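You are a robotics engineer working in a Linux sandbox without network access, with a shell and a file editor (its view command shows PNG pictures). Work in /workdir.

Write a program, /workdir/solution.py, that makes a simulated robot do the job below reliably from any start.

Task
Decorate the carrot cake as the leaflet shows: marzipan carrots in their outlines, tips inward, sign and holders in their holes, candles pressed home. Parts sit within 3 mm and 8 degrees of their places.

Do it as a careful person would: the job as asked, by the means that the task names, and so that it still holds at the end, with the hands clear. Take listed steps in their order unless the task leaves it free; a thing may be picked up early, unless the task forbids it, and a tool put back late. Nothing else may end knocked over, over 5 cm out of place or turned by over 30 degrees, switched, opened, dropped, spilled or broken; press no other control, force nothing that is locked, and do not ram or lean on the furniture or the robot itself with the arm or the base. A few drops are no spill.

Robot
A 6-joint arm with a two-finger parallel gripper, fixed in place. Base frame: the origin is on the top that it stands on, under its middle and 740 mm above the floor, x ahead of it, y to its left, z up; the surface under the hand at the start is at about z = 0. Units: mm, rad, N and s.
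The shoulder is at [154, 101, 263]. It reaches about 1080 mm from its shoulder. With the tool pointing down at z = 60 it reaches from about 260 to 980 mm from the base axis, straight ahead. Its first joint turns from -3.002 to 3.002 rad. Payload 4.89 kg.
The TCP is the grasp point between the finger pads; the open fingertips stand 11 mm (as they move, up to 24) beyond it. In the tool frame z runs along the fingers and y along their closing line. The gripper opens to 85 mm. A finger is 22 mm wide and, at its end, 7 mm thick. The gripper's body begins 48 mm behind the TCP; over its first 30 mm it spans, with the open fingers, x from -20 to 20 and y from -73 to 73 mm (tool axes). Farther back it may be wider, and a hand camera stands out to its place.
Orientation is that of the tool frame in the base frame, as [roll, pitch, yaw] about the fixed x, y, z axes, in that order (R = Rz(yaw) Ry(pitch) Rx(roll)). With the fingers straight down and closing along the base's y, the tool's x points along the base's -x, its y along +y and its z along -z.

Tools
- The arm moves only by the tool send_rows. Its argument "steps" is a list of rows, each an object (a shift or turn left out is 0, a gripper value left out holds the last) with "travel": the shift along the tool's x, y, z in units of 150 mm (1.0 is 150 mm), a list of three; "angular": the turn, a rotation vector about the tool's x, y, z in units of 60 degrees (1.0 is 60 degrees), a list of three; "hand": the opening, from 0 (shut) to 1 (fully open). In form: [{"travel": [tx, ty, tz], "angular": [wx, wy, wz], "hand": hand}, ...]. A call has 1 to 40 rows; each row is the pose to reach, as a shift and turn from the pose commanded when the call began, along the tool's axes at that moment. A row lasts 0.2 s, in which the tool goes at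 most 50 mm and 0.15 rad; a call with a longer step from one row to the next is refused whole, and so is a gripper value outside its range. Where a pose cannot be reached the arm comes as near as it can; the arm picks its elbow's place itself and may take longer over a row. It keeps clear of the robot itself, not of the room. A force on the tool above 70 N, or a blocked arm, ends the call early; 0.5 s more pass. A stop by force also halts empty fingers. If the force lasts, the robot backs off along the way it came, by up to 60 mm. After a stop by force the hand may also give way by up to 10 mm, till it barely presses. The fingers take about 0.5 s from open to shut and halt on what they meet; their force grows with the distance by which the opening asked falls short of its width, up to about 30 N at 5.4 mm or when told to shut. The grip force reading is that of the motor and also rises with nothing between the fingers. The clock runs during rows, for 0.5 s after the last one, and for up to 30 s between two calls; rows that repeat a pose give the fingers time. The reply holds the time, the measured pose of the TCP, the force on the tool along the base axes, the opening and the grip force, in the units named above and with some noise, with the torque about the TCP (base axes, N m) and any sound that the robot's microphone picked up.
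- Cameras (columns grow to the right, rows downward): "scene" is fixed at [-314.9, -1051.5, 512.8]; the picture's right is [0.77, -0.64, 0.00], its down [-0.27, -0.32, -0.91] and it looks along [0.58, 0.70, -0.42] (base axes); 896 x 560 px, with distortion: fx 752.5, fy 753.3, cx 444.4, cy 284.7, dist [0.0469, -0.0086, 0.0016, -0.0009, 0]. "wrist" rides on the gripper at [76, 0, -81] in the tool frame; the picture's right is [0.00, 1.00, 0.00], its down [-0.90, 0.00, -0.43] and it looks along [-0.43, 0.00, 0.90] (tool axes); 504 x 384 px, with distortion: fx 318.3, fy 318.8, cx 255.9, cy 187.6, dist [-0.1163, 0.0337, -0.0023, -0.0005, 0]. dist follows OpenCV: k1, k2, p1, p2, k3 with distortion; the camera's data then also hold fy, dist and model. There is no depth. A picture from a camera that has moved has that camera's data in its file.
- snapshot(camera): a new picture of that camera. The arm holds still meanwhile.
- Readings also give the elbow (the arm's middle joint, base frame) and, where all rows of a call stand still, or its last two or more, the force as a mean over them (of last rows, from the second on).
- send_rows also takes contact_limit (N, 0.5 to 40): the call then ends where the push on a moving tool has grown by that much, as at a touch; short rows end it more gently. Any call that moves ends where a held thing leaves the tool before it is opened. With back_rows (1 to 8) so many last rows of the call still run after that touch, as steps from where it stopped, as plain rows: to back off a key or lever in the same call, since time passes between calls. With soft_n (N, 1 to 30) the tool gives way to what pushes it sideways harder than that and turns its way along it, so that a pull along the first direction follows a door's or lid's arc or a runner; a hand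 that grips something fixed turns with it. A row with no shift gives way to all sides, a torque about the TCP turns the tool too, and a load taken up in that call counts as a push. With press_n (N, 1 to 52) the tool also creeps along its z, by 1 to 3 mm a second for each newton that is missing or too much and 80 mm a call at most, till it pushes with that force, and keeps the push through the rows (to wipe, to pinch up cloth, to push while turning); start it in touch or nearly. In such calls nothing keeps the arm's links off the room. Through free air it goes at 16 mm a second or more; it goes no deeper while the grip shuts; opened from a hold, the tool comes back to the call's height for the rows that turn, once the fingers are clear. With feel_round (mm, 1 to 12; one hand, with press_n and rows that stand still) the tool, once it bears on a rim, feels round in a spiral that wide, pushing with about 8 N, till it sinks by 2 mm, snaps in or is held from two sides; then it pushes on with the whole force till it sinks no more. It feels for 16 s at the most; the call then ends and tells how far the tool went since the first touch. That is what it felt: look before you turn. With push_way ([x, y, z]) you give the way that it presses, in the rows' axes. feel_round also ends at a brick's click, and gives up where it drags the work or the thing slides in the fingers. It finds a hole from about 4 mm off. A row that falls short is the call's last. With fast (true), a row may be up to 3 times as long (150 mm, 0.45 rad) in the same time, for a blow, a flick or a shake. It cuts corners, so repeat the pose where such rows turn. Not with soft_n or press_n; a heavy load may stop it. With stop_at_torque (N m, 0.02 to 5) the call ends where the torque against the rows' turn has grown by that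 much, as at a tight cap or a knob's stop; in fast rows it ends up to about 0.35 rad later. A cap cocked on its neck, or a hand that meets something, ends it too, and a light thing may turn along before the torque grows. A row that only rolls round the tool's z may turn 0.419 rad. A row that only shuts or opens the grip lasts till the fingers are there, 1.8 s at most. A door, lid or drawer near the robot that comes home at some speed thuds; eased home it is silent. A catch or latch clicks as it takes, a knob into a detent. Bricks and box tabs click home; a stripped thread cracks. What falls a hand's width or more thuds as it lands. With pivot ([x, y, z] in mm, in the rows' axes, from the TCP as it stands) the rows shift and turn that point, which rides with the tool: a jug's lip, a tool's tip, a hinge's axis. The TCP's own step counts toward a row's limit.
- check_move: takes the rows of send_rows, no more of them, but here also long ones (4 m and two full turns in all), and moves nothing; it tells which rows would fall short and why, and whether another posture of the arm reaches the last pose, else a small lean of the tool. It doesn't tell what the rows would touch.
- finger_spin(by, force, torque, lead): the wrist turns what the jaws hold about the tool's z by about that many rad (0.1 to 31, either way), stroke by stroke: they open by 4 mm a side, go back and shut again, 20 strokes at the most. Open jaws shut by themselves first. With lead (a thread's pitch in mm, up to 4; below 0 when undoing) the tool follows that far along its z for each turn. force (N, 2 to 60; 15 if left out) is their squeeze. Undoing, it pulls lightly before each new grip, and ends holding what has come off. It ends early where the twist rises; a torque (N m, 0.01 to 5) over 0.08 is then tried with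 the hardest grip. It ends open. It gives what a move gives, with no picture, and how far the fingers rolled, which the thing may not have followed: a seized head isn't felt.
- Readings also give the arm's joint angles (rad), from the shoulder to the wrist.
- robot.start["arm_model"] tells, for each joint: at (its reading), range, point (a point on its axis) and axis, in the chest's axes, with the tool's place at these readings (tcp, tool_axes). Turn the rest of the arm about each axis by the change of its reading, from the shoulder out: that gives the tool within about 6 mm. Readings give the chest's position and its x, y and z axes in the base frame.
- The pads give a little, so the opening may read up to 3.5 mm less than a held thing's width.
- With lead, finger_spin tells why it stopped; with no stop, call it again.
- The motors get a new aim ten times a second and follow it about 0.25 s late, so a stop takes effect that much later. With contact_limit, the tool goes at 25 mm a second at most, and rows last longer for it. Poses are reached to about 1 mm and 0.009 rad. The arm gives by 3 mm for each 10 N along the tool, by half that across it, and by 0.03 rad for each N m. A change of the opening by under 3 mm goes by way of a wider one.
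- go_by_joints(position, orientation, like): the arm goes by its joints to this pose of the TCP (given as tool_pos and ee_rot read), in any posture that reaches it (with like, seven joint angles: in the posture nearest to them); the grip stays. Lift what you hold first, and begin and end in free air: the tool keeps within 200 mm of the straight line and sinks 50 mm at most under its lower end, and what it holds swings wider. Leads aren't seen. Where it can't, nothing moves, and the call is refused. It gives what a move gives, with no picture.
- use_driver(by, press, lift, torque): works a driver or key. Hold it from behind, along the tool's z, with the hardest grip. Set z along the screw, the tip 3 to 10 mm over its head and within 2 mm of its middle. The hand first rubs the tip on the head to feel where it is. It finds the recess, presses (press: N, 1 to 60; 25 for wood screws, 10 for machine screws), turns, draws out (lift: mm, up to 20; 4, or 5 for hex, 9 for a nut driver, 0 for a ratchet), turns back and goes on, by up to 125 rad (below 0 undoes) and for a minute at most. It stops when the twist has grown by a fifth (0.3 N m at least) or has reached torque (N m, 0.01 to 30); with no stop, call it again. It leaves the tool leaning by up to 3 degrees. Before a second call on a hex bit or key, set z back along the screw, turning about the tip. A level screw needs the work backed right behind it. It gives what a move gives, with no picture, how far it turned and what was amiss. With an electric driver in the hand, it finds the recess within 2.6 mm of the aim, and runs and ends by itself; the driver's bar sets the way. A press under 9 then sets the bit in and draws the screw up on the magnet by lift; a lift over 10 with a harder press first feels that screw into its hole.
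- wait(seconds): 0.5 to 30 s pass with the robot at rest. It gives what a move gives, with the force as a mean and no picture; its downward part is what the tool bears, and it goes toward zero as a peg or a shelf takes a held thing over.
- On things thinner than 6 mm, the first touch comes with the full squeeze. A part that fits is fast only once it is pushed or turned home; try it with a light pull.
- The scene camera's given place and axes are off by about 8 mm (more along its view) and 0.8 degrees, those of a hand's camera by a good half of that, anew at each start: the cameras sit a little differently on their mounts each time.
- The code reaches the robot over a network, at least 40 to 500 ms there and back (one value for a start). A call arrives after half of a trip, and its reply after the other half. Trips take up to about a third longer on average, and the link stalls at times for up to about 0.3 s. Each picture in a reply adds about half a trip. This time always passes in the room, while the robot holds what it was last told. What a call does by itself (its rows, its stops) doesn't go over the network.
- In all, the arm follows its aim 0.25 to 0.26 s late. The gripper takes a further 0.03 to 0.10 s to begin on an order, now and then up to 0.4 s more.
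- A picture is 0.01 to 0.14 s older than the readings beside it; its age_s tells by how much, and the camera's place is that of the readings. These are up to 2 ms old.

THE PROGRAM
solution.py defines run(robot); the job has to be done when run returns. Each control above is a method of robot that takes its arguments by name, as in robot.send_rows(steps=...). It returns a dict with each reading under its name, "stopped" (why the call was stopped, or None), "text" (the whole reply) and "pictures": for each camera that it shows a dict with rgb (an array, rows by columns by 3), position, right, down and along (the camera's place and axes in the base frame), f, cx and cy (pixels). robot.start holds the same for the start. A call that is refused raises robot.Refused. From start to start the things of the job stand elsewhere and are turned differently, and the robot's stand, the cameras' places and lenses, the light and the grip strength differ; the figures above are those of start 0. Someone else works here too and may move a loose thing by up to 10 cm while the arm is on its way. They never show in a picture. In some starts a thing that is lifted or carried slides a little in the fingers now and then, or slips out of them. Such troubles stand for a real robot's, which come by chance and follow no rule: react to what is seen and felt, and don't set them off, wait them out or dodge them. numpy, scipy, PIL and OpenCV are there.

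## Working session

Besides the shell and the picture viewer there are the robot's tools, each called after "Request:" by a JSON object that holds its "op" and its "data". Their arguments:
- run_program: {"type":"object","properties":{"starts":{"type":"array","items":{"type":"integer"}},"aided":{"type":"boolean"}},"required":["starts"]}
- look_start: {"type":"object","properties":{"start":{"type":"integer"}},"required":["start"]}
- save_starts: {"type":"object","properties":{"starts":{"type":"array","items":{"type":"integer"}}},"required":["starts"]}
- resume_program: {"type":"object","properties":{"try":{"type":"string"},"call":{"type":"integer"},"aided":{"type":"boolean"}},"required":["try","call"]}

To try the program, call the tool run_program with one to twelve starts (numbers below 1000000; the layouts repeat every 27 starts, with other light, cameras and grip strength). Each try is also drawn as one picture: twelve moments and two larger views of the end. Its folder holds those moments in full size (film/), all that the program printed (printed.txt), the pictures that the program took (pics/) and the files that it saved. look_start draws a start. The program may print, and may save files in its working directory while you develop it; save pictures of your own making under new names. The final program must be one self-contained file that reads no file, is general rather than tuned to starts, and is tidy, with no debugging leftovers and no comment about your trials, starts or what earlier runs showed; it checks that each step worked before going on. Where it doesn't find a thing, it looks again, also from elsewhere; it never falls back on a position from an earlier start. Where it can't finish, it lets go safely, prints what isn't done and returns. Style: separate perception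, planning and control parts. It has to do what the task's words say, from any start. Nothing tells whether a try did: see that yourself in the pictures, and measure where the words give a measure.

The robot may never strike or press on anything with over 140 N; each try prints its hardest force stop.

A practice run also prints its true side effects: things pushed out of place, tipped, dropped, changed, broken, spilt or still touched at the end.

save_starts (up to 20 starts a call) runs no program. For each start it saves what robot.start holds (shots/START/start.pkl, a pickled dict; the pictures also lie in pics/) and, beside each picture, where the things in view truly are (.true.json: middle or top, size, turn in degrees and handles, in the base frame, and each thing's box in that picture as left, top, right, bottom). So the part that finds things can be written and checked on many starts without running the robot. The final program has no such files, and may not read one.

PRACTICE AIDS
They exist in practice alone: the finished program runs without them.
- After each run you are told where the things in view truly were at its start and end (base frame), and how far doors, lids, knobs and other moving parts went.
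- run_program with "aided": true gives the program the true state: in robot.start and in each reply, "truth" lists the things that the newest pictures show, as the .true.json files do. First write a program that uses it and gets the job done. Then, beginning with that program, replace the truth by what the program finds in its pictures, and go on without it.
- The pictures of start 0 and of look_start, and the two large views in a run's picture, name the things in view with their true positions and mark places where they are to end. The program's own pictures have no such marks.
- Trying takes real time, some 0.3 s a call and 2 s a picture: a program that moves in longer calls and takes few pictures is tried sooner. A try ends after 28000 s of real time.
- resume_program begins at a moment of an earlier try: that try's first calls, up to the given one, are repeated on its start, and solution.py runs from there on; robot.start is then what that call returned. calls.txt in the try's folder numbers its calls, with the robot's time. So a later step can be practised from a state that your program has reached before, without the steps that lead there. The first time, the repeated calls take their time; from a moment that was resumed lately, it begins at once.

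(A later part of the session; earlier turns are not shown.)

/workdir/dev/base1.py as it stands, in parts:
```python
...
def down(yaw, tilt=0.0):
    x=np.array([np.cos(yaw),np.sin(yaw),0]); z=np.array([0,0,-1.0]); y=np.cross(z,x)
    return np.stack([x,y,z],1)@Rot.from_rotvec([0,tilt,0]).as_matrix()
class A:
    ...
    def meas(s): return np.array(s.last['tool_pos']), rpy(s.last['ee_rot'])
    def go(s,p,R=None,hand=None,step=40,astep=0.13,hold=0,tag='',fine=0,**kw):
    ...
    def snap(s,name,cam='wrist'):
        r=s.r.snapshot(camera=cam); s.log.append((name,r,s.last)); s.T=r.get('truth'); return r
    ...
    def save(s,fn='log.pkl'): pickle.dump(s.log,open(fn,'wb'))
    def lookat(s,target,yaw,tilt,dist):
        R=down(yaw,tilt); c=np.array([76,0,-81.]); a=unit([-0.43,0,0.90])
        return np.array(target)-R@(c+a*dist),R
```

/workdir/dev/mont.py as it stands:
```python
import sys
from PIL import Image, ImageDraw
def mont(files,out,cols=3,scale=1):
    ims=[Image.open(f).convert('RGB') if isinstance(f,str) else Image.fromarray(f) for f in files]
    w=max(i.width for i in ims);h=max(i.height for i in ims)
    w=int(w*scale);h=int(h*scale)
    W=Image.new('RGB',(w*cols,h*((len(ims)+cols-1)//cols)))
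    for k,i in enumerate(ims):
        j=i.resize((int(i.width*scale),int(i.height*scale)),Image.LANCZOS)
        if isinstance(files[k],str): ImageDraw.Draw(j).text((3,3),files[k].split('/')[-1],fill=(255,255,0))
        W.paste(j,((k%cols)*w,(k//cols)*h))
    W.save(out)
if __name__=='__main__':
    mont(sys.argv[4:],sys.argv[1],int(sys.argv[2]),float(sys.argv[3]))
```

```bash
cd /workdir/runs/006_start25; sed -n 6,62p printed.txt | cut -c1-220; cd pics;  python3 /workdir/dev/mont.py /workdir/pics/a.png 4 0.9 $(ls *wrist.png | tail -n +7)
```

```text
 [127.8, -598.4, 201.6] err [-2.2  1.6  1.6] [-0.09  0.   -0.21] F [-0.5, -0.9, 0.2] o 85.2 0.1 []
 [128.8, -600.5, 49.4] err [-1.2 -0.5 -0.6] [ 0.09  0.11 -0.21] F [-0.3, -0.7, 1.1] o 0.1 34.8 []
  fine [130.4, -600.0, 49.6] err [ 0.4  0.  -0.4] [0.03 0.11 0.32] F [0.2, 0.8, 0.7] o 0.1 34.6 []
  fine [130.3, -599.8, 50.5] err [0.3 0.2 0.5] [-0.32 -0.29 -0.21] F [-0.2, 0.2, 0.2] o 0.1 34.4 []
touch table closed [129.9, -599.8, 23.8] err [-0.1  0.2 13.8] [ 0.09  0.06 -0.21] F [-0.9, 0.6, 0.9] o 0.1 34.4 ["stopped in row 2: the force on the tool changed by as much as was asked; the commanded pose now lies on th
 [131.7, -601.0, 54.4] err [ 1.8 -1.2  0.6] [-0.07  0.    0.  ] F [0.1, -0.6, -1.1] o 0.1 34.9 []
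grip [131.7, -600.9, 54.1] F [-0.2, -1.0, 0.5] o 29.8 0.1 ['mean force: [0.03, 0.15, -0.15]']
touch table 30 [129.2, -599.7, 23.6] err [-0.8  0.3 13.6] [-0.02  0.11 -0.21] F [0.6, 0.1, 1.0] o 29.8 0.1 ["stopped in row 2: the force on the tool changed by as much as was asked; the commanded pose now lies on the row
 [129.4, -599.1, 103.9] err [0.2 0.6 0.3] [-0.07  0.    0.  ] F [0.5, -0.2, -0.9] o 29.8 0.2 []
grip [129.4, -599.3, 103.8] F [0.3, -0.5, -0.2] o 44.9 0.1 ['mean force: [0.31, -0.04, -0.18]']
 [114.5, -510.3, 108.3] err [ 0.5  0.7 -1.7] [-0.26  0.12 -0.21] F [0.6, -0.3, 0.1] o 44.9 0.0 []
 [113.9, -511.6, 70.3] err [-0.1 -0.6  0.3] [ 0.38 -0.17  0.32] F [0.2, 0.7, 0.5] o 44.9 0.0 []
  fine [113.7, -511.0, 69.6] err [-0.3  0.  -0.4] [-0.09  0.11 -0.21] F [0.0, -1.5, 0.5] o 44.9 0.2 []
 [113.8, -511.6, 48.2] err [-0.2 -0.6  1.2] [-0.21 -0.29  0.32] F [0.1, -0.4, 0.8] o 44.9 0.0 []
  fine [114.1, -511.2, 46.7] err [ 0.1 -0.2 -0.3] [ 0.32  0.23 -0.32] F [0.5, -0.1, 0.1] o 44.9 0.0 []
grip [114.3, -511.3, 46.8] F [-0.2, -0.5, 1.1] o 15.3 43.1 ['mean force: [-0.14, 0.0, 0.85]']
TRUTH {'name': 'candle holder', 'centre': [114.0, -511.0, 17.0], 'yaw': -68.0, 'tilt': 1, 'foot_top_z': [0.0, 33.0]}
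 [115.6, -510.4, 178.5] err [1.3 0.9 1.7] [0. 0. 0.] F [0.0, 0.2, 0.1] o 15.3 42.6 []
 [258.6, -462.8, 168.8] err [-1.7   1.56 -1.2 ] [-0.21 -0.    0.32] F [-0.2, -0.4, -0.2] o 15.3 42.6 []
 [258.2, -464.2, 131.0] err [-2.1   0.16  1.  ] [-0.21  0.   -0.21] F [0.2, 0.1, 0.6] o 15.3 42.4 []
  fine [261.1, -465.4, 130.1] err [ 0.8  -1.04  0.1 ] [ 0.21 -0.29 -0.21] F [0.4, 0.1, -0.4] o 15.3 42.9 []
  fine [260.3, -464.8, 129.0] err [-0.   -0.44 -1.  ] [0.09 0.4  0.32] F [0.3, -0.3, -0.4] o 15.3 42.4 []
TRUTH {'name': 'candle holder', 'centre': [260.0, -465.0, 99.0], 'yaw': -68.0, 'tilt': 1, 'foot_top_z': [82.0, 116.0]}
down [261.2, -465.5, 126.9] err [ 0.9 -0.7 -0.1] [0. 0. 0.] F [0.3, 0.1, -0.1] o 15.3 42.9 []
down [261.2, -465.5, 124.6] err [ 0.   0.  -0.3] [0. 0. 0.] F [0.5, -0.7, 0.6] o 15.3 42.9 []
down [261.9, -464.8, 122.1] err [ 0.7  0.7 -0.5] [0. 0. 0.] F [0.7, 0.1, -0.2] o 15.3 42.9 []
down [261.8, -465.2, 119.9] err [-0.1 -0.4 -0.2] [ 0.23  0.17 -0.  ] F [-2.1, 0.7, 0.2] o 15.3 42.7 []
down [261.8, -464.8, 117.6] err [ 0.   0.4 -0.3] [-0.11 -0.17 -0.06] F [-0.5, -0.2, -0.8] o 15.3 42.9 []
down [261.8, -465.1, 115.9] err [ 0.  -0.3  0.3] [0.11 0.17 0.06] F [-2.1, 1.3, 1.7] o 15.3 43.3 []
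down [261.7, -464.9, 113.8] err [-0.1  0.2 -0.1] [-0.23 -0.17 -0.06] F [-1.1, 0.5, 0.9] o 15.3 43.1 []
down [261.8, -464.9, 111.9] err [0.1 0.  0.1] [0. 0. 0.] F [-0.9, 0.4, -0.2] o 15.3 42.6 []
down [261.6, -465.0, 109.6] err [-0.2 -0.1 -0.3] [0. 0. 0.] F [0.1, -0.4, -0.2] o 15.3 42.6 []
down [261.4, -465.1, 108.0] err [-0.2 -0.1  0.4] [0. 0. 0.] F [-0.2, -0.4, -0.1] o 15.3 42.9 []
down [261.5, -465.0, 107.0] err [0.1 0.1 1. ] [0. 0. 0.] F [-0.6, 0.6, 3.0] o 15.3 42.9 []
down [261.6, -465.2, 106.9] err [ 0.1 -0.2  1.9] [ 0.11  0.12 -0.  ] F [-3.4, 3.5, 9.0] o 15.3 43.0 []
down [261.5, -465.2, 106.9] err [-0.1  0.   2. ] [-0.11 -0.12  0.  ] F [-0.5, 4.7, 13.6] o 15.3 42.4 []
TRUTH {'name': 'candle holder', 'centre': [261.0, -465.0, 77.0], 'yaw': -68.0, 'tilt': 1, 'foot_top_z': [60.0, 93.0]}
grip [261.4, -465.2, 106.9] F [0.5, 0.3, 0.5] o 30.8 0.0 ['mean force: [-0.13, 0.03, 0.27]']
 [262.0, -465.6, 163.2] err [ 0.6 -0.4 -3.7] [-0.07 -0.    0.  ] F [1.2, 0.0, -0.2] o 30.8 0.0 []
TRUTH {'name': 'candle holder', 'centre': [261.0, -465.0, 77.0], 'yaw': -68.0, 'tilt': 0, 'foot_top_z': [60.0, 93.0]}
 [261.5, -465.3, 203.4] err [-0.5  0.3  0.2] [0. 0. 0.] F [0.9, -0.4, -1.0] o 30.8 0.0 []
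 [204.2, -631.0, 148.2] err [-2.8 -1.  -1.8] [ 0.32 -0.   -0.21] F [0.4, 0.3, 0.2] o 30.8 0.1 []
 [210.0, -627.9, 100.1] err [3.  2.1 0.1] [-0.09 -0.29  0.32] F [-0.4, 0.3, 0.2] o 30.8 0.0 []
  fine [207.6, -631.1, 98.8] err [ 0.6 -1.1 -1.2] [-0.21  0.4  -0.21] F [-0.2, 0.0, 0.5] o 30.8 0.1 []
 [206.7, -629.4, 70.3] err [-0.3  0.6  0.3] [ 0.21 -0.29 -0.21] F [0.4, 1.1, 0.2] o 30.8 0.1 []
  fine [207.6, -629.6, 70.7] err [0.6 0.4 0.7] [-0.32 -0.    0.32] F [-0.4, -0.3, -0.8] o 30.8 0.1 []
grip [207.6, -629.5, 70.6] F [0.4, -0.9, -0.4] o 8.0 43.1 ['mean force: [0.0, -0.08, 0.2]']
pull [207.6, -629.9, 74.0] err [ 0.  -0.4  0.4] [0. 0. 0.] F [0.2, 0.1, -0.1] o 8.0 42.8 []
pull [207.5, -629.8, 77.0] err [-0.1  0.1  0. ] [0. 0. 0.] F [-0.1, 0.0, 0.3] o 8.0 42.9 []
pull [207.2, -629.9, 79.6] err [-0.3 -0.1 -0.4] [0. 0. 0.] F [0.3, -0.2, -0.4] o 8.0 42.5 []
 [207.1, -629.2, 208.4] err [-0.1  0.7 -1.2] [ 0.11  0.   -0.  ] F [-0.2, 0.3, -0.6] o 8.0 42.6 []
 [261.1, -467.1, 199.7] err [ 0.8  -2.74 -0.3 ] [-0.03  0.   -0.09] F [0.3, 0.6, -0.7] o 8.0 42.7 []
 [259.8, -463.5, 157.0] err [-0.5   0.86  0.  ] [ 0.09 -0.17 -0.32] F [0.1, -0.2, 0.6] o 8.0 41.9 []
  fine [259.8, -463.6, 157.2] err [-0.5   0.76  0.2 ] [ 0.09 -0.17  0.21] F [0.7, -0.6, 0.1] o 8.0 42.8 []
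  fine [260.5, -465.6, 157.5] err [ 0.2  -1.24  0.5 ] [0.02 0.57 0.21] F [0.6, -0.2, 0.2] o 8.0 42.8 []
TRUTH {'name': 'candle holder', 'centre': [261.0, -465.0, 77.0], 'yaw': -68.0, 'tilt': 0, 'foot_top_z': [60.0, 93.0]}
down [260.6, -465.4, 156.3] err [0.1 0.2 0.3] [ 0.   -0.06  0.  ] F [0.4, -0.4, 0.9] o 8.0 43.0 []
```

View /workdir/pics/a.png

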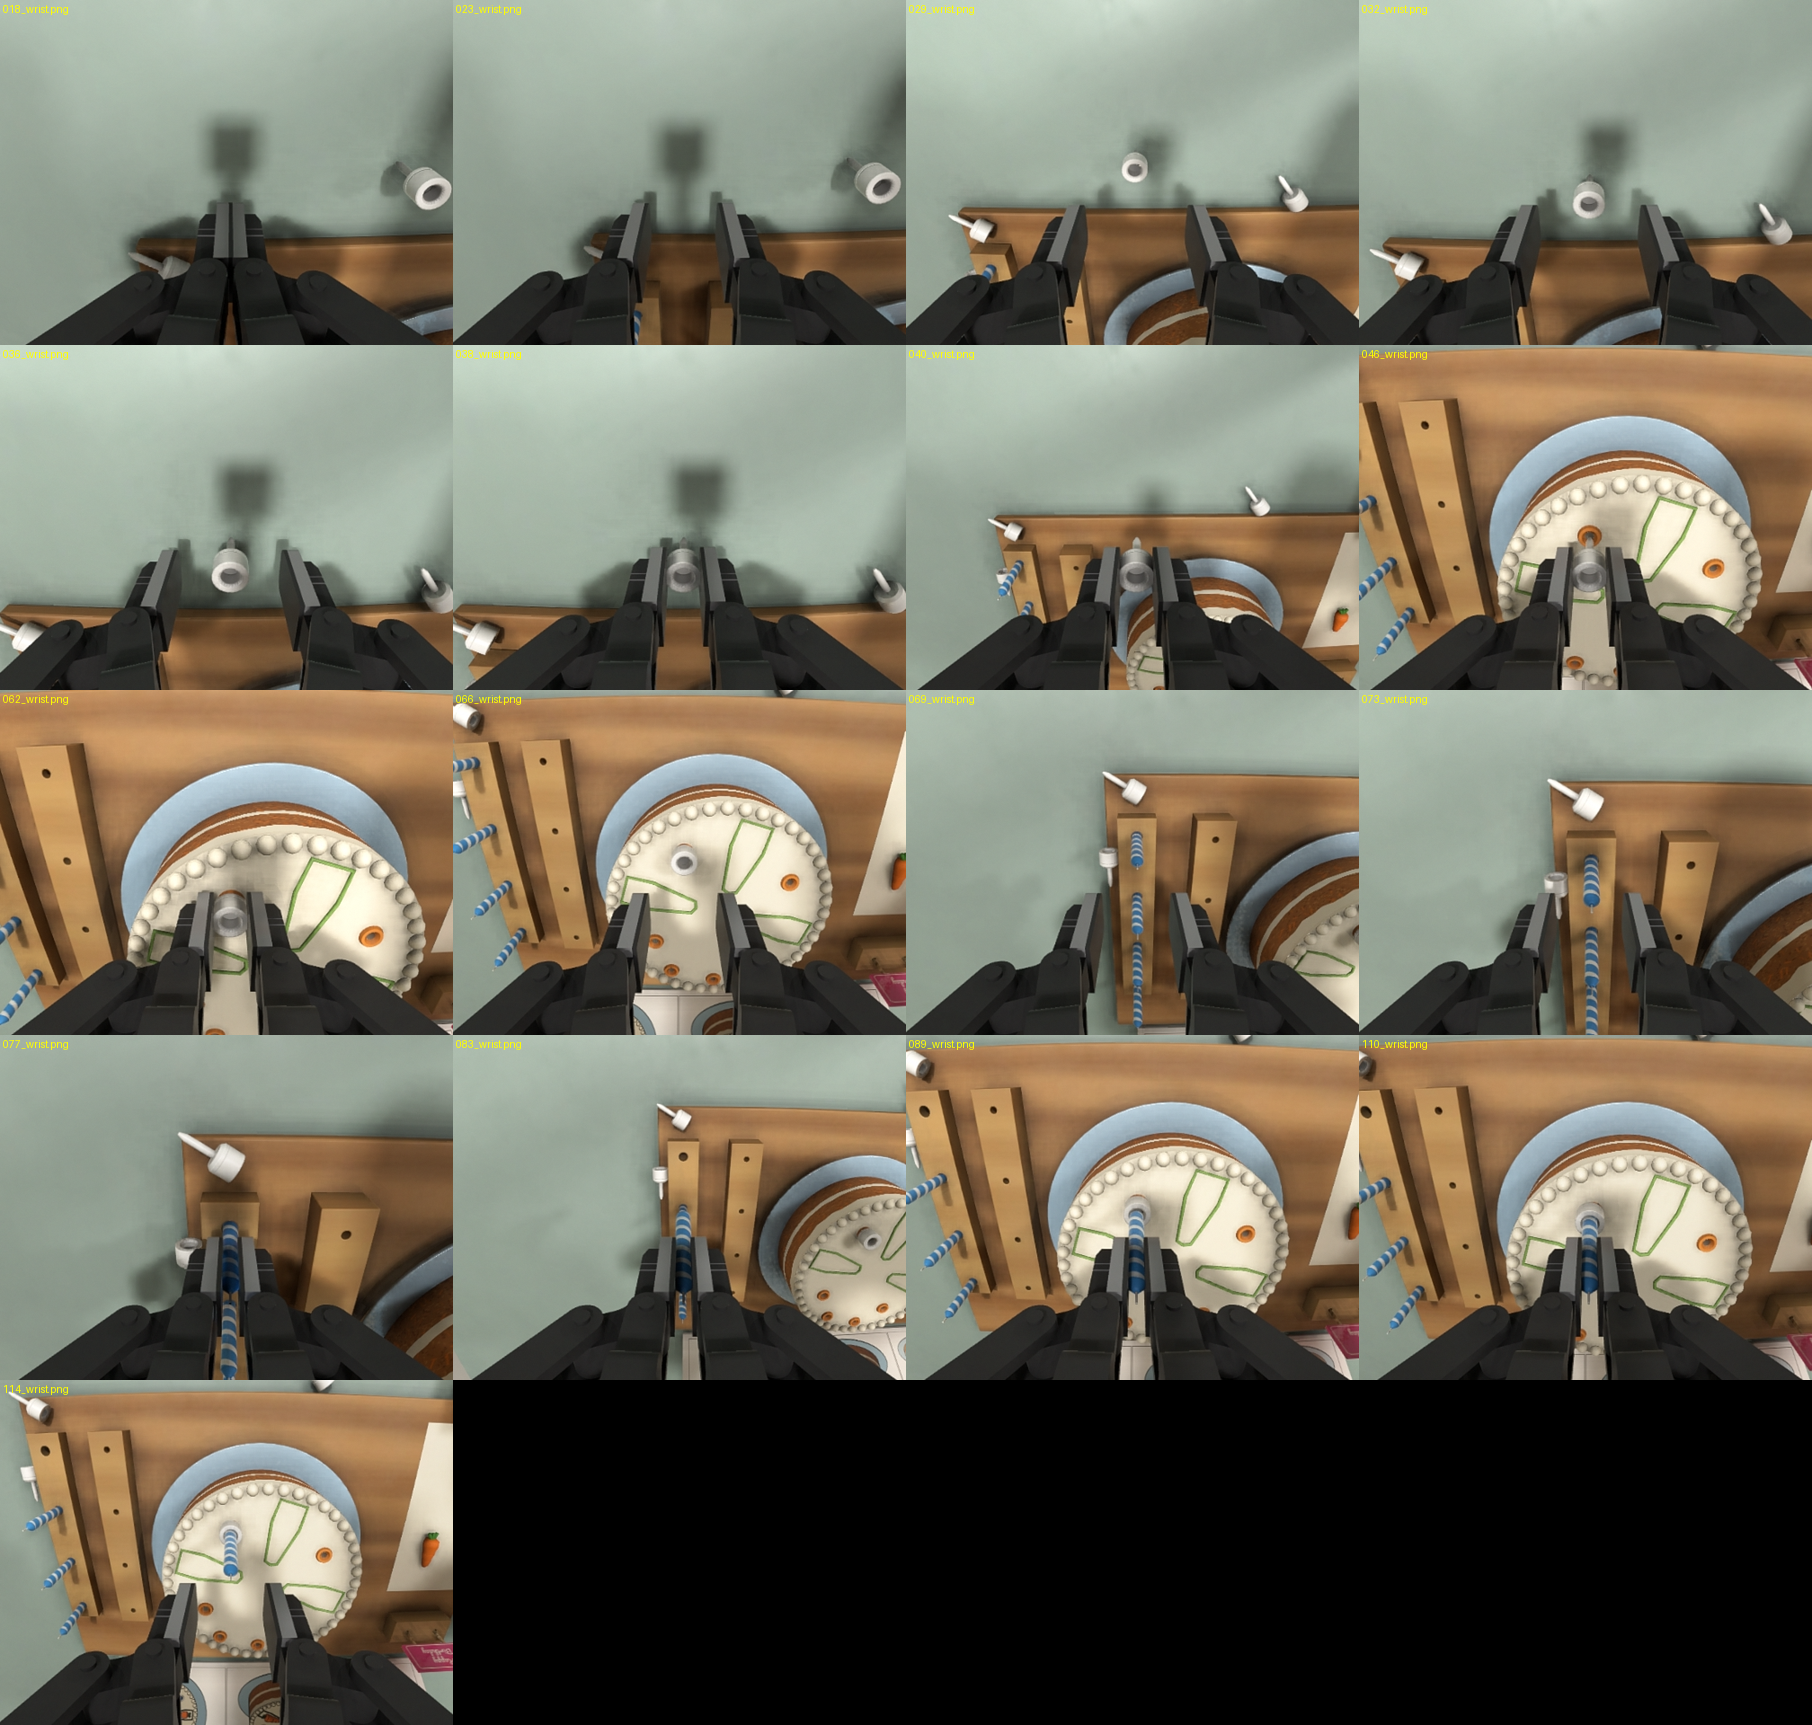

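```bash
cd /workdir
cat > dev/ex4.py <<'EOF'
def run(robot):
    a=A(robot)
    T=a.T
    cake=np.array([t for t in T if t['name']=='carrot cake'][0]['centre'][:2]+[78.])
    b=np.arctan2(-cake[1],60-cake[0])
    def view(t,yaw,tilt,d,name):
        p,R=a.lookat(t,yaw,tilt,d); 
        q,_=a.meas(); a.go([q[0],q[1],max(q[2],170)]); 
        p0,R0=a.meas(); y0=np.arctan2(R0[1,0],R0[0,0]); y0=b+(y0-b+pi)%(2*pi)-pi
        if abs(y0-yaw)>2.5: a.go(p0,down((y0+yaw)/2))
        a.go([p[0],p[1],max(p[2],170)],R); a.go(p,R,hold=1); a.snap(name)
    a.go(cake+[0,0,220],down(b))
    for t,yaw,tilt,d in [(cake,b+0.8,0.3,300),(cake,b,0.44,180),(cake,b-1.2,0.1,180),(cake,b+0.8,-0.2,200),(cake,b+1.8,0.3,170)]:
        view(t,yaw,tilt,d,'cake')
    if cake[0]>400:
        c=np.array([660,-154,7.])
        for yaw,tilt,d in [(0,0.4,150),(0,-0.3,140),(-1.5,-0.3,140),(1.5,-0.3,140),(2.5,-0.3,140),(-2.5,-0.3,140)]: view(c,b+yaw,tilt,d,'rolled')
        c=np.array([724,-240,7.])
        for yaw,tilt,d in [(0,0.4,150),(-1.5,-0.3,140),(-2.5,-0.3,140),(1.5,-0.3,140),(2.5,-0.3,140)]: view(c,b+yaw,tilt,d,'flat')
    else:
        c=np.array([93,-305,7.])
        for yaw,tilt,d in [(-1.7,-0.2,170),(-2.5,-0.2,170),(1.2,0.5,170),(2.3,0.3,170)]: view(c,b+yaw,tilt,d,'over')
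        c=np.array([105,-447,12.])
        for yaw,tilt,d in [(-1.7,0,170),(0,0,160),(1.2,0.3,160),(2.3,0.2,160)]: view(c,b+yaw,tilt,d,'lean')
    a.save()
EOF
cat dev/base1.py dev/ex4.py > solution.py
```

```text
(no output)
```

Request:
{"op": "run_program", "data": {"starts": [8,20], "aided": true}}

```text
start 8: the program ran to its end; ended at 98 s after 69 calls; force stops 0; side effects: none; picture: runs/007_start8/film.png
truly, at the start (base frame, mm): carrot cake middle [485.0, -191.0, 46.0], turned 97.0 degrees; candle holder middle [404.0, -399.0, 18.0], turned 24.0 degrees; candle holder middle [254.0, -445.0, 19.0], turned -72.0 degrees; candle holder middle [197.0, -313.0, 17.0], turned 155.0 degrees; candle holder middle [161.0, -315.0, 8.0], turned -111.0 degrees; marzipan carrot middle [777.0, -400.0, 7.0], turned -73.0 degrees; marzipan carrot middle [660.0, -154.0, 7.0], turned 1.0 degrees; marzipan carrot middle [724.0, -240.0, 7.0], turned -92.0 degrees; birthday sign middle [660.0, -409.0, 48.0], turned -180.0 degrees; birthday candle middle [270.0, -207.0, 41.0], turned 0.0 degrees; birthday candle middle [270.0, -262.0, 41.0], turned 0.0 degrees; birthday candle middle [270.0, -317.0, 41.0], turned 0.0 degrees; birthday candle middle [270.0, -372.0, 41.0], turned 0.0 degrees; leaflet middle [480.0, -572.0, 133.0], turned 180.0 degrees
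truly, at the end (base frame, mm): carrot cake middle [485.0, -191.0, 46.0], turned 97.0 degrees; candle holder middle [404.0, -399.0, 18.0], turned 24.0 degrees; candle holder middle [254.0, -445.0, 19.0], turned -72.0 degrees; candle holder middle [197.0, -313.0, 17.0], turned 155.0 degrees; candle holder middle [161.0, -315.0, 8.0], turned -111.0 degrees; marzipan carrot middle [777.0, -400.0, 7.0], turned -73.0 degrees; marzipan carrot middle [660.0, -154.0, 7.0], turned 1.0 degrees; marzipan carrot middle [724.0, -240.0, 7.0], turned -92.0 degrees; birthday sign middle [660.0, -409.0, 48.0], turned -180.0 degrees; birthday candle middle [270.0, -207.0, 41.0], turned 0.0 degrees; birthday candle middle [270.0, -262.0, 41.0], turned 0.0 degrees; birthday candle middle [270.0, -317.0, 41.0], turned 0.0 degrees; birthday candle middle [270.0, -372.0, 41.0], turned 0.0 degrees; cake board middle [480.0, -312.0, 16.0], turned -180.0 degrees; leaflet middle [480.0, -572.0, 133.0], turned 180.0 degrees
4, -0.7, 0.4] o 85.4 0.1 []
 [660.5, -154.5, 54.7] err [-0.24 -1.87 -0.22] [-0.17  0.05 -0.18] F [0.6, 0.2, 1.1] o 85.4 0.1 []
 [660.8, -153.9, 172.1] err [0.3 0.6 2.1] [-0.13  0.01  0.04] F [0.6, 0.0, -0.1] o 85.4 0.1 []
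 [658.4, -151.1, 168.6] err [-0.85  1.54 -1.4 ] [0.55 0.08 0.34] F [0.4, 0.1, -0.2] o 85.4 0.0 []
 [658.1, -154.0, 54.3] err [-1.15 -1.36 -0.62] [-0.25  0.09 -0.29] F [-0.5, 0.5, -0.5] o 85.4 0.0 []
 [659.3, -155.8, 169.1] err [ 1.2 -1.8 -0.9] [-0.1  -0.06  0.  ] F [0.0, -0.2, -0.9] o 85.4 0.0 []
 [658.4, -152.5, 169.6] err [-0.9  3.3  0.5] [-0.07 -0.22 -0.01] F [-1.3, 0.8, -0.2] o 85.4 0.0 []
 [658.9, -155.5, 170.3] err [ 0.42 -1.16  0.3 ] [-0.05  0.11 -0.18] F [0.0, -0.3, -0.1] o 85.4 0.1 []
 [656.0, -154.3, 55.6] err [-2.48  0.04  0.68] [ 0.06  0.13 -0.1 ] F [0.7, -0.1, -0.7] o 85.4 0.0 []
 [657.6, -154.1, 170.1] err [1.6 0.2 0.1] [-0.01 -0.24  0.02] F [0.0, -0.9, -1.8] o 85.4 0.0 []
 [658.2, -153.6, 169.6] err [ 0.6  0.5 -0.5] [0.12 0.08 0.48] F [-0.9, -0.3, 0.4] o 85.4 0.1 []
 [752.5, -252.9, 169.4] err [-0.33  0.05 -0.6 ] [ 0.09  0.27 -0.06] F [0.5, -0.3, -0.1] o 85.4 0.1 []
 [752.5, -254.0, 52.6] err [-0.33 -1.05 -0.04] [ 0.13 -0.18 -0.21] F [-0.7, 0.0, 0.4] o 85.4 0.0 []
 [754.1, -252.9, 172.3] err [1.6 1.1 2.3] [-0.07 -0.16 -0.  ] F [0.0, 0.4, 0.7] o 85.4 0.0 []
 [722.5, -241.9, 167.9] err [-0.97 -0.44 -2.1 ] [0.01 0.03 0.15] F [0.2, -0.4, -0.4] o 85.4 0.1 []
 [722.2, -241.7, 51.8] err [-1.27 -0.24 -3.12] [-0.2   0.11  0.03] F [0.5, -0.3, -0.3] o 85.4 0.2 []
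 [721.9, -243.2, 172.3] err [-0.3 -1.5  2.3] [-0.04 -0.11  0.04] F [0.8, -0.2, 0.2] o 85.4 0.1 []
 [723.2, -239.2, 170.5] err [0.72 1.14 0.5 ] [-0.04  0.34  0.15] F [-0.3, 0.7, 0.2] o 85.4 0.0 []
 [722.2, -238.4, 53.4] err [-0.28  1.94 -1.52] [ 0.32 -0.05 -0.05] F [-0.1, -0.5, 1.2] o 85.4 0.1 []
 [722.7, -238.6, 172.7] err [ 0.5 -0.2  2.7] [-0.15 -0.33 -0.22] F [0.5, 0.4, -1.4] o 85.4 0.0 []
 [723.7, -239.5, 171.4] err [ 1.  -0.9 -1.3] [-0.15  0.   -0.12] F [-0.8, 0.5, -0.4] o 85.4 0.0 []
 [724.3, -238.8, 170.1] err [-0.44 -0.17  0.1 ] [0.29 0.07 0.4 ] F [1.8, -0.7, -0.6] o 85.4 0.1 []
 [724.5, -238.7, 55.6] err [-0.24 -0.07  0.68] [ 0.02  0.03 -0.16] F [-0.3, -0.1, 0.2] o 85.4 0.0 []
 [725.4, -237.0, 171.1] err [0.9 1.7 1.1] [-0.11 -0.08 -0.04] F [0.2, 0.1, -0.3] o 85.4 0.1 []
 [723.1, -240.1, 167.7] err [-0.15 -1.46 -2.3 ] [-0.04  0.08 -0.09] F [0.5, 0.9, 0.7] o 85.4 0.0 []
 [720.8, -240.3, 54.8] err [-2.45 -1.66 -0.12] [-0.04  0.08 -0.2 ] F [0.2, -0.8, -0.4] o 85.4 0.2 []

start 20: the program ran to its end; ended at 80 s after 56 calls; force stops 0; side effects: none; picture: runs/007_start20/film.png
truly, at the start (base frame, mm): carrot cake middle [262.0, -470.0, 46.0], turned -90.0 degrees; candle holder middle [107.0, -387.0, 11.0], turned -135.0 degrees; candle holder middle [220.0, -778.0, 17.0], turned -66.0 degrees; candle holder middle [-6.0, -526.0, 8.0], turned 83.0 degrees; candle holder middle [55.0, -614.0, 17.0], turned 168.0 degrees; marzipan carrot middle [267.0, -330.0, 17.0], turned -85.0 degrees; marzipan carrot middle [93.0, -305.0, 5.0], turned -105.0 degrees; marzipan carrot middle [105.0, -447.0, 13.0], turned -132.0 degrees; birthday sign middle [359.0, -290.0, 48.0], turned -90.0 degrees; birthday candle middle [157.0, -680.0,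 41.0], turned 90.0 degrees; birthday candle middle [212.0, -680.0, 41.0], turned 90.0 degrees; birthday candle middle [267.0, -680.0, 41.0], turned 90.0 degrees; birthday candle middle [322.0, -680.0, 41.0], turned 90.0 degrees; leaflet middle [522.0, -470.0, 133.0], turned -90.0 degrees; cake board middle [262.0, -470.0, 16.0], turned -90.0 degrees
truly, at the end (base frame, mm): carrot cake middle [262.0, -470.0, 46.0], turned -90.0 degrees; candle holder middle [107.0, -387.0, 11.0], turned -135.0 degrees; candle holder middle [220.0, -778.0, 17.0], turned -66.0 degrees; candle holder middle [-6.0, -526.0, 8.0], turned 83.0 degrees; candle holder middle [55.0, -614.0, 17.0], turned 168.0 degrees; marzipan carrot middle [267.0, -330.0, 17.0], turned -85.0 degrees; marzipan carrot middle [93.0, -305.0, 5.0], turned -105.0 degrees; marzipan carrot middle [105.0, -447.0, 13.0], turned -132.0 degrees; birthday sign middle [359.0, -290.0, 48.0], turned -90.0 degrees; birthday candle middle [157.0, -680.0, 41.0], turned 90.0 degrees; birthday candle middle [212.0, -680.0, 41.0], turned 90.0 degrees; birthday candle middle [267.0, -680.0, 41.0], turned 90.0 degrees; birthday candle middle [322.0, -680.0, 41.0], turned 90.0 degrees; cake board middle [262.0, -470.0, 16.0], turned -90.0 degrees; leaflet middle [522.0, -470.0, 133.0], turned -90.0 degrees
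 [-0.17 -0.05  0.04] F [0.1, 0.6, -0.3] o 85.3 0.0 []
 [102.2, -311.5, 170.5] err [-0.95 -0.64  0.5 ] [ 0.14  0.18 -0.45] F [-0.1, 0.7, 0.1] o 85.3 0.0 []
 [104.6, -309.8, 78.5] err [1.45 1.06 0.01] [ 0.2  -0.18  0.14] F [-0.2, 0.8, 0.4] o 85.3 0.1 []
 [104.6, -310.1, 170.6] err [ 0.  -0.3  0.6] [-0.11 -0.07  0.01] F [-0.2, 0.3, -0.5] o 85.3 0.0 []
 [103.8, -310.6, 169.4] err [-0.8 -0.5 -1.2] [ 0.1   0.42 -0.02] F [0.3, -0.5, -0.3] o 85.3 0.2 []
 [129.9, -303.5, 170.4] err [-0.16  0.2   0.4 ] [-0.17 -0.29  0.07] F [-0.2, 0.1, 0.8] o 85.3 0.1 []
 [129.9, -303.5, 69.6] err [-0.16  0.2   0.37] [ 0.18 -0.05 -0.19] F [0.1, -0.7, 0.7] o 85.3 0.0 []
 [129.7, -302.0, 170.5] err [-0.2  1.5  0.5] [-0.1  -0.12  0.11] F [0.4, -0.1, -0.9] o 85.3 0.1 []
 [107.2, -287.3, 169.2] err [ 4.08 -4.04 -0.8 ] [-0.98  1.53 -9.13] F [0.0, -0.7, 0.5] o 85.3 0.0 ["out of reach, approached as far as the arm can: row 9 (row 9: the arm would meet the robot's body; short by 5.0 mm and 0.157 rad)"]
 [107.2, -287.3, 169.3] err [ 4.08 -4.04 93.94] [-0.98  1.53 -9.13] F [0.7, 0.2, -0.2] o 85.3 0.1 ["out of reach, approached as far as the arm can: row 1 (row 1: the arm would meet the robot's body; short by 31.0 mm and 0.052 rad)"]
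 [107.2, -287.3, 169.3] err [ 0.   0.  -0.7] [0. 0. 0.] F [0.1, -0.3, -0.7] o 85.3 0.0 []
 [108.0, -287.4, 169.8] err [ 0.8 -0.1  0.5] [ 0.13  0.12 -0.03] F [0.5, -0.9, 0.1] o 85.3 0.0 []
 [102.6, -448.7, 169.4] err [ 0.21 -0.96 -0.6 ] [ 0.06  0.14 -0.33] F [0.5, 0.2, 0.3] o 85.3 0.1 []
 [101.5, -447.6, 86.0] err [-0.89  0.14  1.61] [-0.05  0.1   0.25] F [0.1, -0.1, 1.0] o 85.3 0.0 []
 [101.3, -447.6, 170.1] err [-0.2  0.   0.1] [-0.07 -0.02  0.  ] F [1.1, -0.1, -0.3] o 85.3 0.1 []
 [108.4, -453.2, 169.5] err [ 0.63  0.25 -0.5 ] [-0.07 -0.13  0.13] F [0.1, -1.2, -0.3] o 85.3 0.1 []
 [107.8, -453.2, 75.9] err [0.03 0.25 0.53] [-0.07 -0.13 -0.04] F [0.3, 0.4, -0.9] o 85.3 0.0 []
 [107.2, -453.3, 170.0] err [-0.6 -0.1  0. ] [-0.05 -0.02  0.  ] F [0.4, -0.6, -0.2] o 85.3 0.1 []
 [130.4, -446.8, 169.4] err [-0.02 -0.69 -0.6 ] [0.3  0.13 0.1 ] F [-0.7, -0.1, 0.3] o 85.3 0.0 []
 [132.1, -445.1, 70.4] err [ 1.68  1.01 -0.06] [-0.09 -0.   -0.06] F [-0.9, -0.7, 0.5] o 85.3 0.0 []
 [131.8, -444.4, 169.2] err [-0.3  0.7 -0.8] [-0.16 -0.01  0.05] F [-1.1, 0.3, -0.2] o 85.3 0.0 []
 [112.9, -430.5, 171.0] err [-0.32 -1.15  1.  ] [ 0.03  0.21 -0.07] F [-0.3, -0.2, -1.2] o 85.3 0.1 []
 [113.3, -428.6, 72.9] err [0.08 0.75 0.19] [ 0.07 -0.26 -0.1 ] F [-0.1, -0.8, 0.7] o 85.3 0.1 []
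```

```bash
cd /workdir; cat > dev/crops.py <<'EOF'
import pickle,numpy as np,cv2,sys
sys.path.insert(0,'dev')
from mont import mont
ims=[]
for run in ('007_start8','007_start20'):
    for n,r,l in pickle.load(open(f'runs/{run}/log.pkl','rb')):
        if n=='cake': continue
        im=r['pictures']['wrist']['rgb']; 
        c=cv2.resize(im[130:240,195:315],None,fx=3,fy=3,interpolation=cv2.INTER_CUBIC).copy()
        cv2.putText(c,n,(5,20),0,0.7,(255,255,0),1); ims.append(c)
mont(ims,'pics/a.png',5)
EOF
python3 dev/crops.py
```

```text
(no output)
```

View /workdir/pics/a.png

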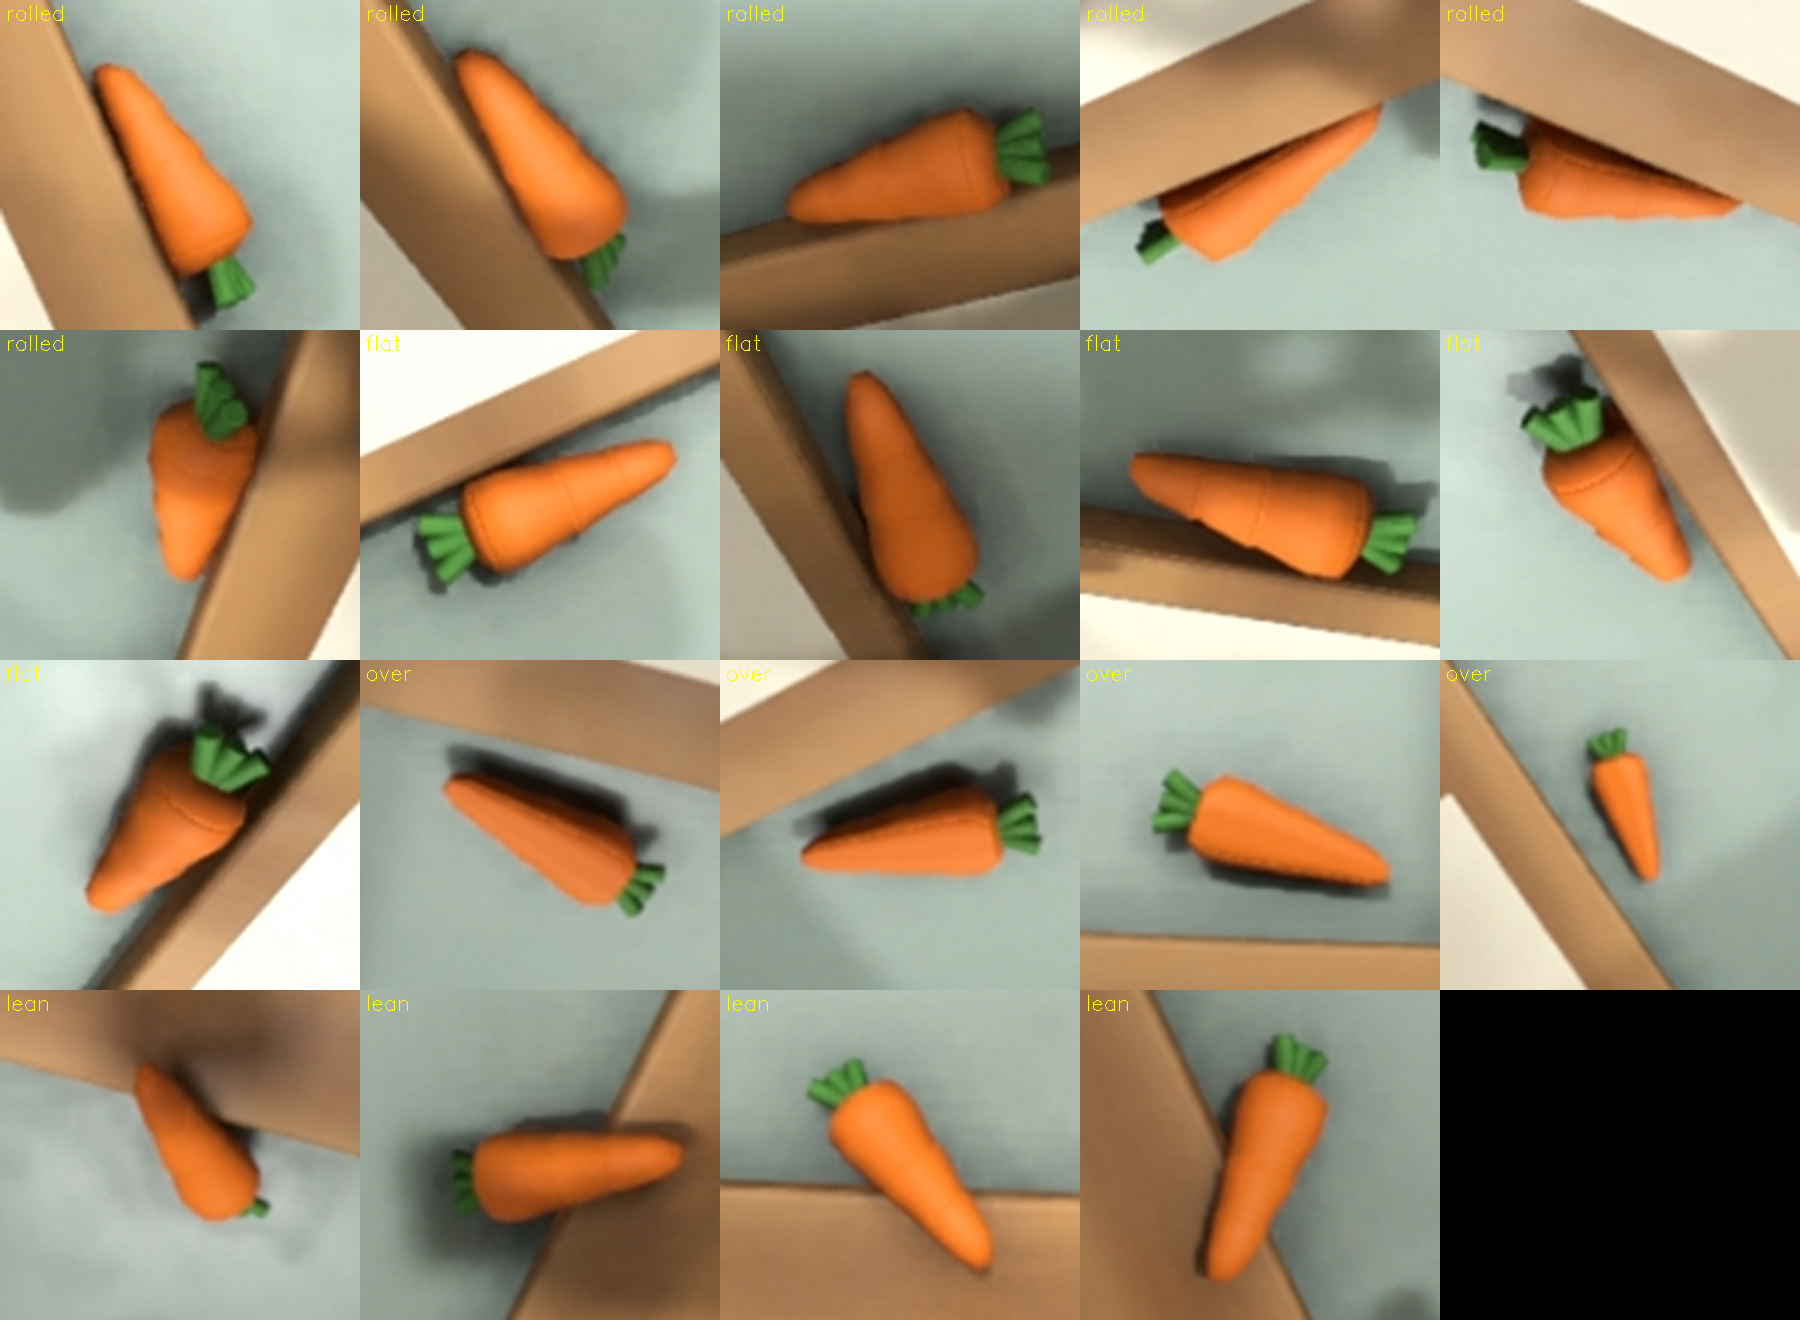

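```bash
cd /workdir; cat > dev/ba1.py <<'EOF'
import pickle,numpy as np,cv2
from scipy.spatial.transform import Rotation as Rot
from scipy.optimize import least_squares
np.set_printoptions(suppress=True,linewidth=200)
def proj(p,X,cal):
    R=np.stack([p['right'],p['down'],p['along']],1); 
    R2=R@Rot.from_rotvec(cal[3:6]).as_matrix(); t=p['position']+R@cal[:3]
    c=(X-t)@R2; x=c[:,0]/c[:,2];y=c[:,1]/c[:,2]; r=x*x+y*y;k1,k2,p1,p2,k3=p['dist']
    g=1+k1*r+k2*r*r
    return np.stack([p['cx']+p['f']*(x*g+2*p1*x*y+p2*(r+2*x*x)),p['cy']+p['fy']*(y*g+p1*(r+2*y*y)+2*p2*x*y)],1)
M=np.array([[-38.18,-38.18,0],[-38.18,38.18,0],[38.18,38.18,0],[38.18,-38.18,0],[64,-18,0],[64,18,0]])
def calib(run,verbose=True):
    LL=pickle.load(open(f'runs/{run}/log.pkl','rb'))
    L=[r['pictures']['wrist'] for n,r,l in LL if n=='cake']
    t=[t for t in LL[0][1]['truth'] if t['name']=='carrot cake'][0]
    x0=np.r_[np.zeros(6),t['centre'][:2],78,0,0,np.radians(t['yaw']+90)]
    W=lambda x: M@Rot.from_rotvec(x[9:12]).as_matrix().T+x[6:9]
    obs=[]
    for p in L:
        im=p['rgb'].astype(float); o=(im[...,0]-im[...,2])/(im.sum(2)+1); 
        m=((o>0.2)&(im[...,0]>im[...,1]*1.25)).astype(np.uint8)
        cs,_=cv2.findContours(m,cv2.RETR_EXTERNAL,cv2.CHAIN_APPROX_NONE)
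        C=np.array([cv2.fitEllipse(c)[0] for c in cs if 60<cv2.contourArea(c)<700])
        u=proj(p,W(x0),np.zeros(6)); d=np.linalg.norm(u[:,None]-C[None],axis=2)
        obs.append((C[d.argmin(1)],d.min(1)<20))
    r=least_squares(lambda x:np.concatenate([(proj(p,W(x),x[:6])-o)[k].ravel() for p,(o,k) in zip(L,obs)]),x0,loss='soft_l1',f_scale=0.3)
    if verbose:
        print(run,r.x[:6].round(4),'cake err',(r.x-x0)[6:].round(3),np.std(r.fun).round(2),'sd',(np.sqrt(np.diag(np.linalg.inv(r.jac.T@r.jac)))[:9]*0.15).round(3))
        D=[]
        for n,rr,l in LL:
            p=rr['pictures']['wrist']; R=Rot.from_euler('xyz',l['ee_rot']).as_matrix()
            D.append(np.r_[R.T@(p['position']-l['tool_pos']),R.T@p['along'],R.T@p['right']])
        D=np.array(D); print(D.mean(0).round(4),D.std(0).round(4))
    return r.x[:6]
if __name__=='__main__':
    for run in ('006_start25','007_start8','007_start20'): calib(run)
    for s in range(8):
        l=pickle.load(open(f'shots/{s}/start.pkl','rb')); p=l['pictures']['wrist']; R=Rot.from_euler('xyz',l['ee_rot']).as_matrix()
        print(s,(R.T@(p['position']-l['tool_pos'])).round(1),(R.T@p['along']).round(3),p['f'],p['cx'],p['cy'],p['dist'], np.round(np.array(l['arm_model']['tcp'])+l['chest position']-l['tool_pos'],1))
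EOF
python3 dev/ba1.py
```

```text
006_start25 [-0.2809  1.4671 -0.9523  0.0067  0.0017  0.0008] cake err [ 0.822 -1.954  0.229 -0.    -0.005  0.007] 0.09 sd [0.106 0.103 0.106 0.    0.001 0.004 0.023 0.024 0.095]
[ 76.3196  -1.6901 -82.8777  -0.4314   0.0002   0.9022   0.0007   1.       0.0001] [0.5119 0.9349 0.2424 0.0008 0.0011 0.0004 0.0007 0.     0.0011]
007_start8 [-0.1948 -0.2389  0.8914  0.0039  0.003  -0.003 ] cake err [-0.125  1.66   0.165 -0.     0.009  0.   ] 0.16 sd [0.113 0.11  0.109 0.001 0.001 0.004 0.029 0.025 0.1  ]
[ 76.9126   0.3861 -82.7334  -0.4306   0.0002   0.9025   0.0004   1.       0.0001] [1.3142 1.425  0.3948 0.0013 0.0013 0.0006 0.0005 0.0001 0.0014]
007_start20 [-0.9595 -0.9216  1.1155 -0.0063 -0.0017 -0.0133] cake err [ 0.472  2.02   0.311 -0.001 -0.004  0.009] 0.19 sd [0.111 0.118 0.127 0.001 0.001 0.004 0.029 0.028 0.118]
[ 76.8898   0.4977 -82.9     -0.4305  -0.0003   0.9026  -0.0006   1.       0.0001] [1.1738 1.5378 0.3557 0.0011 0.0013 0.0005 0.0006 0.     0.0012]
0 [ 74.6   0.8 -81.2] [-0.43  -0.001  0.903] 318.3 255.9 187.6 [-0.1163  0.0337 -0.0023 -0.0005  0.    ] [-0.1  0.   0.1]
1 [ 75.9  -1.  -82.8] [-0.43   0.     0.903] 318.3 255.9 187.6 [-0.1163  0.0337 -0.0023 -0.0005  0.    ] [ 0.   0.  -0.1]
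2 [ 78.3   0.6 -82.8] [-0.431 -0.     0.902] 318.3 255.9 187.6 [-0.1163  0.0337 -0.0023 -0.0005  0.    ] [0. 0. 0.]
3 [ 78.2  -1.  -83.1] [-0.43   0.001  0.903] 318.3 255.9 187.6 [-0.1163  0.0337 -0.0023 -0.0005  0.    ] [0.1 0.2 0.1]
4 [ 78.1  -0.5 -82.8] [-0.43  -0.     0.903] 318.3 255.9 187.6 [-0.1163  0.0337 -0.0023 -0.0005  0.    ] [0.  0.3 0. ]
5 [ 74.9  -0.3 -83. ] [-0.429 -0.     0.903] 318.3 255.9 187.6 [-0.1163  0.0337 -0.0023 -0.0005  0.    ] [ 0.  -0.1 -0. ]
6 [ 78.7   1.  -82.6] [-0.43   0.001  0.903] 318.3 255.9 187.6 [-0.1163  0.0337 -0.0023 -0.0005  0.    ] [-0.  -0.1 -0.2]
7 [ 75.7   1.3 -82.7] [-0.431 -0.     0.903] 318.3 255.9 187.6 [-0.1163  0.0337 -0.0023 -0.0005  0.    ] [-0.1 -0.2  0. ]
```

```bash
cd /workdir; cat > dev/t.py <<'EOF'
import pickle,numpy as np
from scipy.spatial.transform import Rotation as Rot
np.set_printoptions(suppress=True,linewidth=200)
for run in ('006_start25','007_start8','007_start20'):
    LL=pickle.load(open(f'runs/{run}/log.pkl','rb'))
    A=[];y=[];E=[]
    for n,rr,l in LL:
        p=rr['pictures']['wrist']; R=Rot.from_euler('xyz',l['ee_rot']).as_matrix()
        A.append(np.c_[R,np.eye(3)]); y.append(p['position']-l['tool_pos'])
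        Rc=np.stack([p['right'],p['down'],p['along']],1)
        s,c=0.4305,0.9026
        C0=np.array([[0,-c,-s],[1,0,0],[0,-s,c]])
        E.append(Rot.from_matrix(Rc@(R@C0).T).as_rotvec())
    A=np.concatenate(A);y=np.concatenate(y)
    x=np.linalg.lstsq(A,y,rcond=None)[0]; print(run,x.round(2),(A@x-y).std().round(2), np.mean(E,0).round(4),np.std(E,0).round(4))
EOF
python3 dev/t.py
```

```text
006_start25 [ 76.85  -0.06 -82.89   0.57  -1.93  -0.04] 0.17 [-0.0002 -0.0012  0.0007] [0.001  0.0008 0.0006]
007_start8 [ 76.91   0.01 -82.93  -0.16   1.99  -0.12] 0.17 [-0.0015 -0.001   0.0006] [0.0006 0.0005 0.0006]
007_start20 [ 76.84   0.04 -83.38   0.08   1.99  -0.53] 0.13 [-0.0004 -0.0015 -0.0005] [0.0006 0.0006 0.0005]
```

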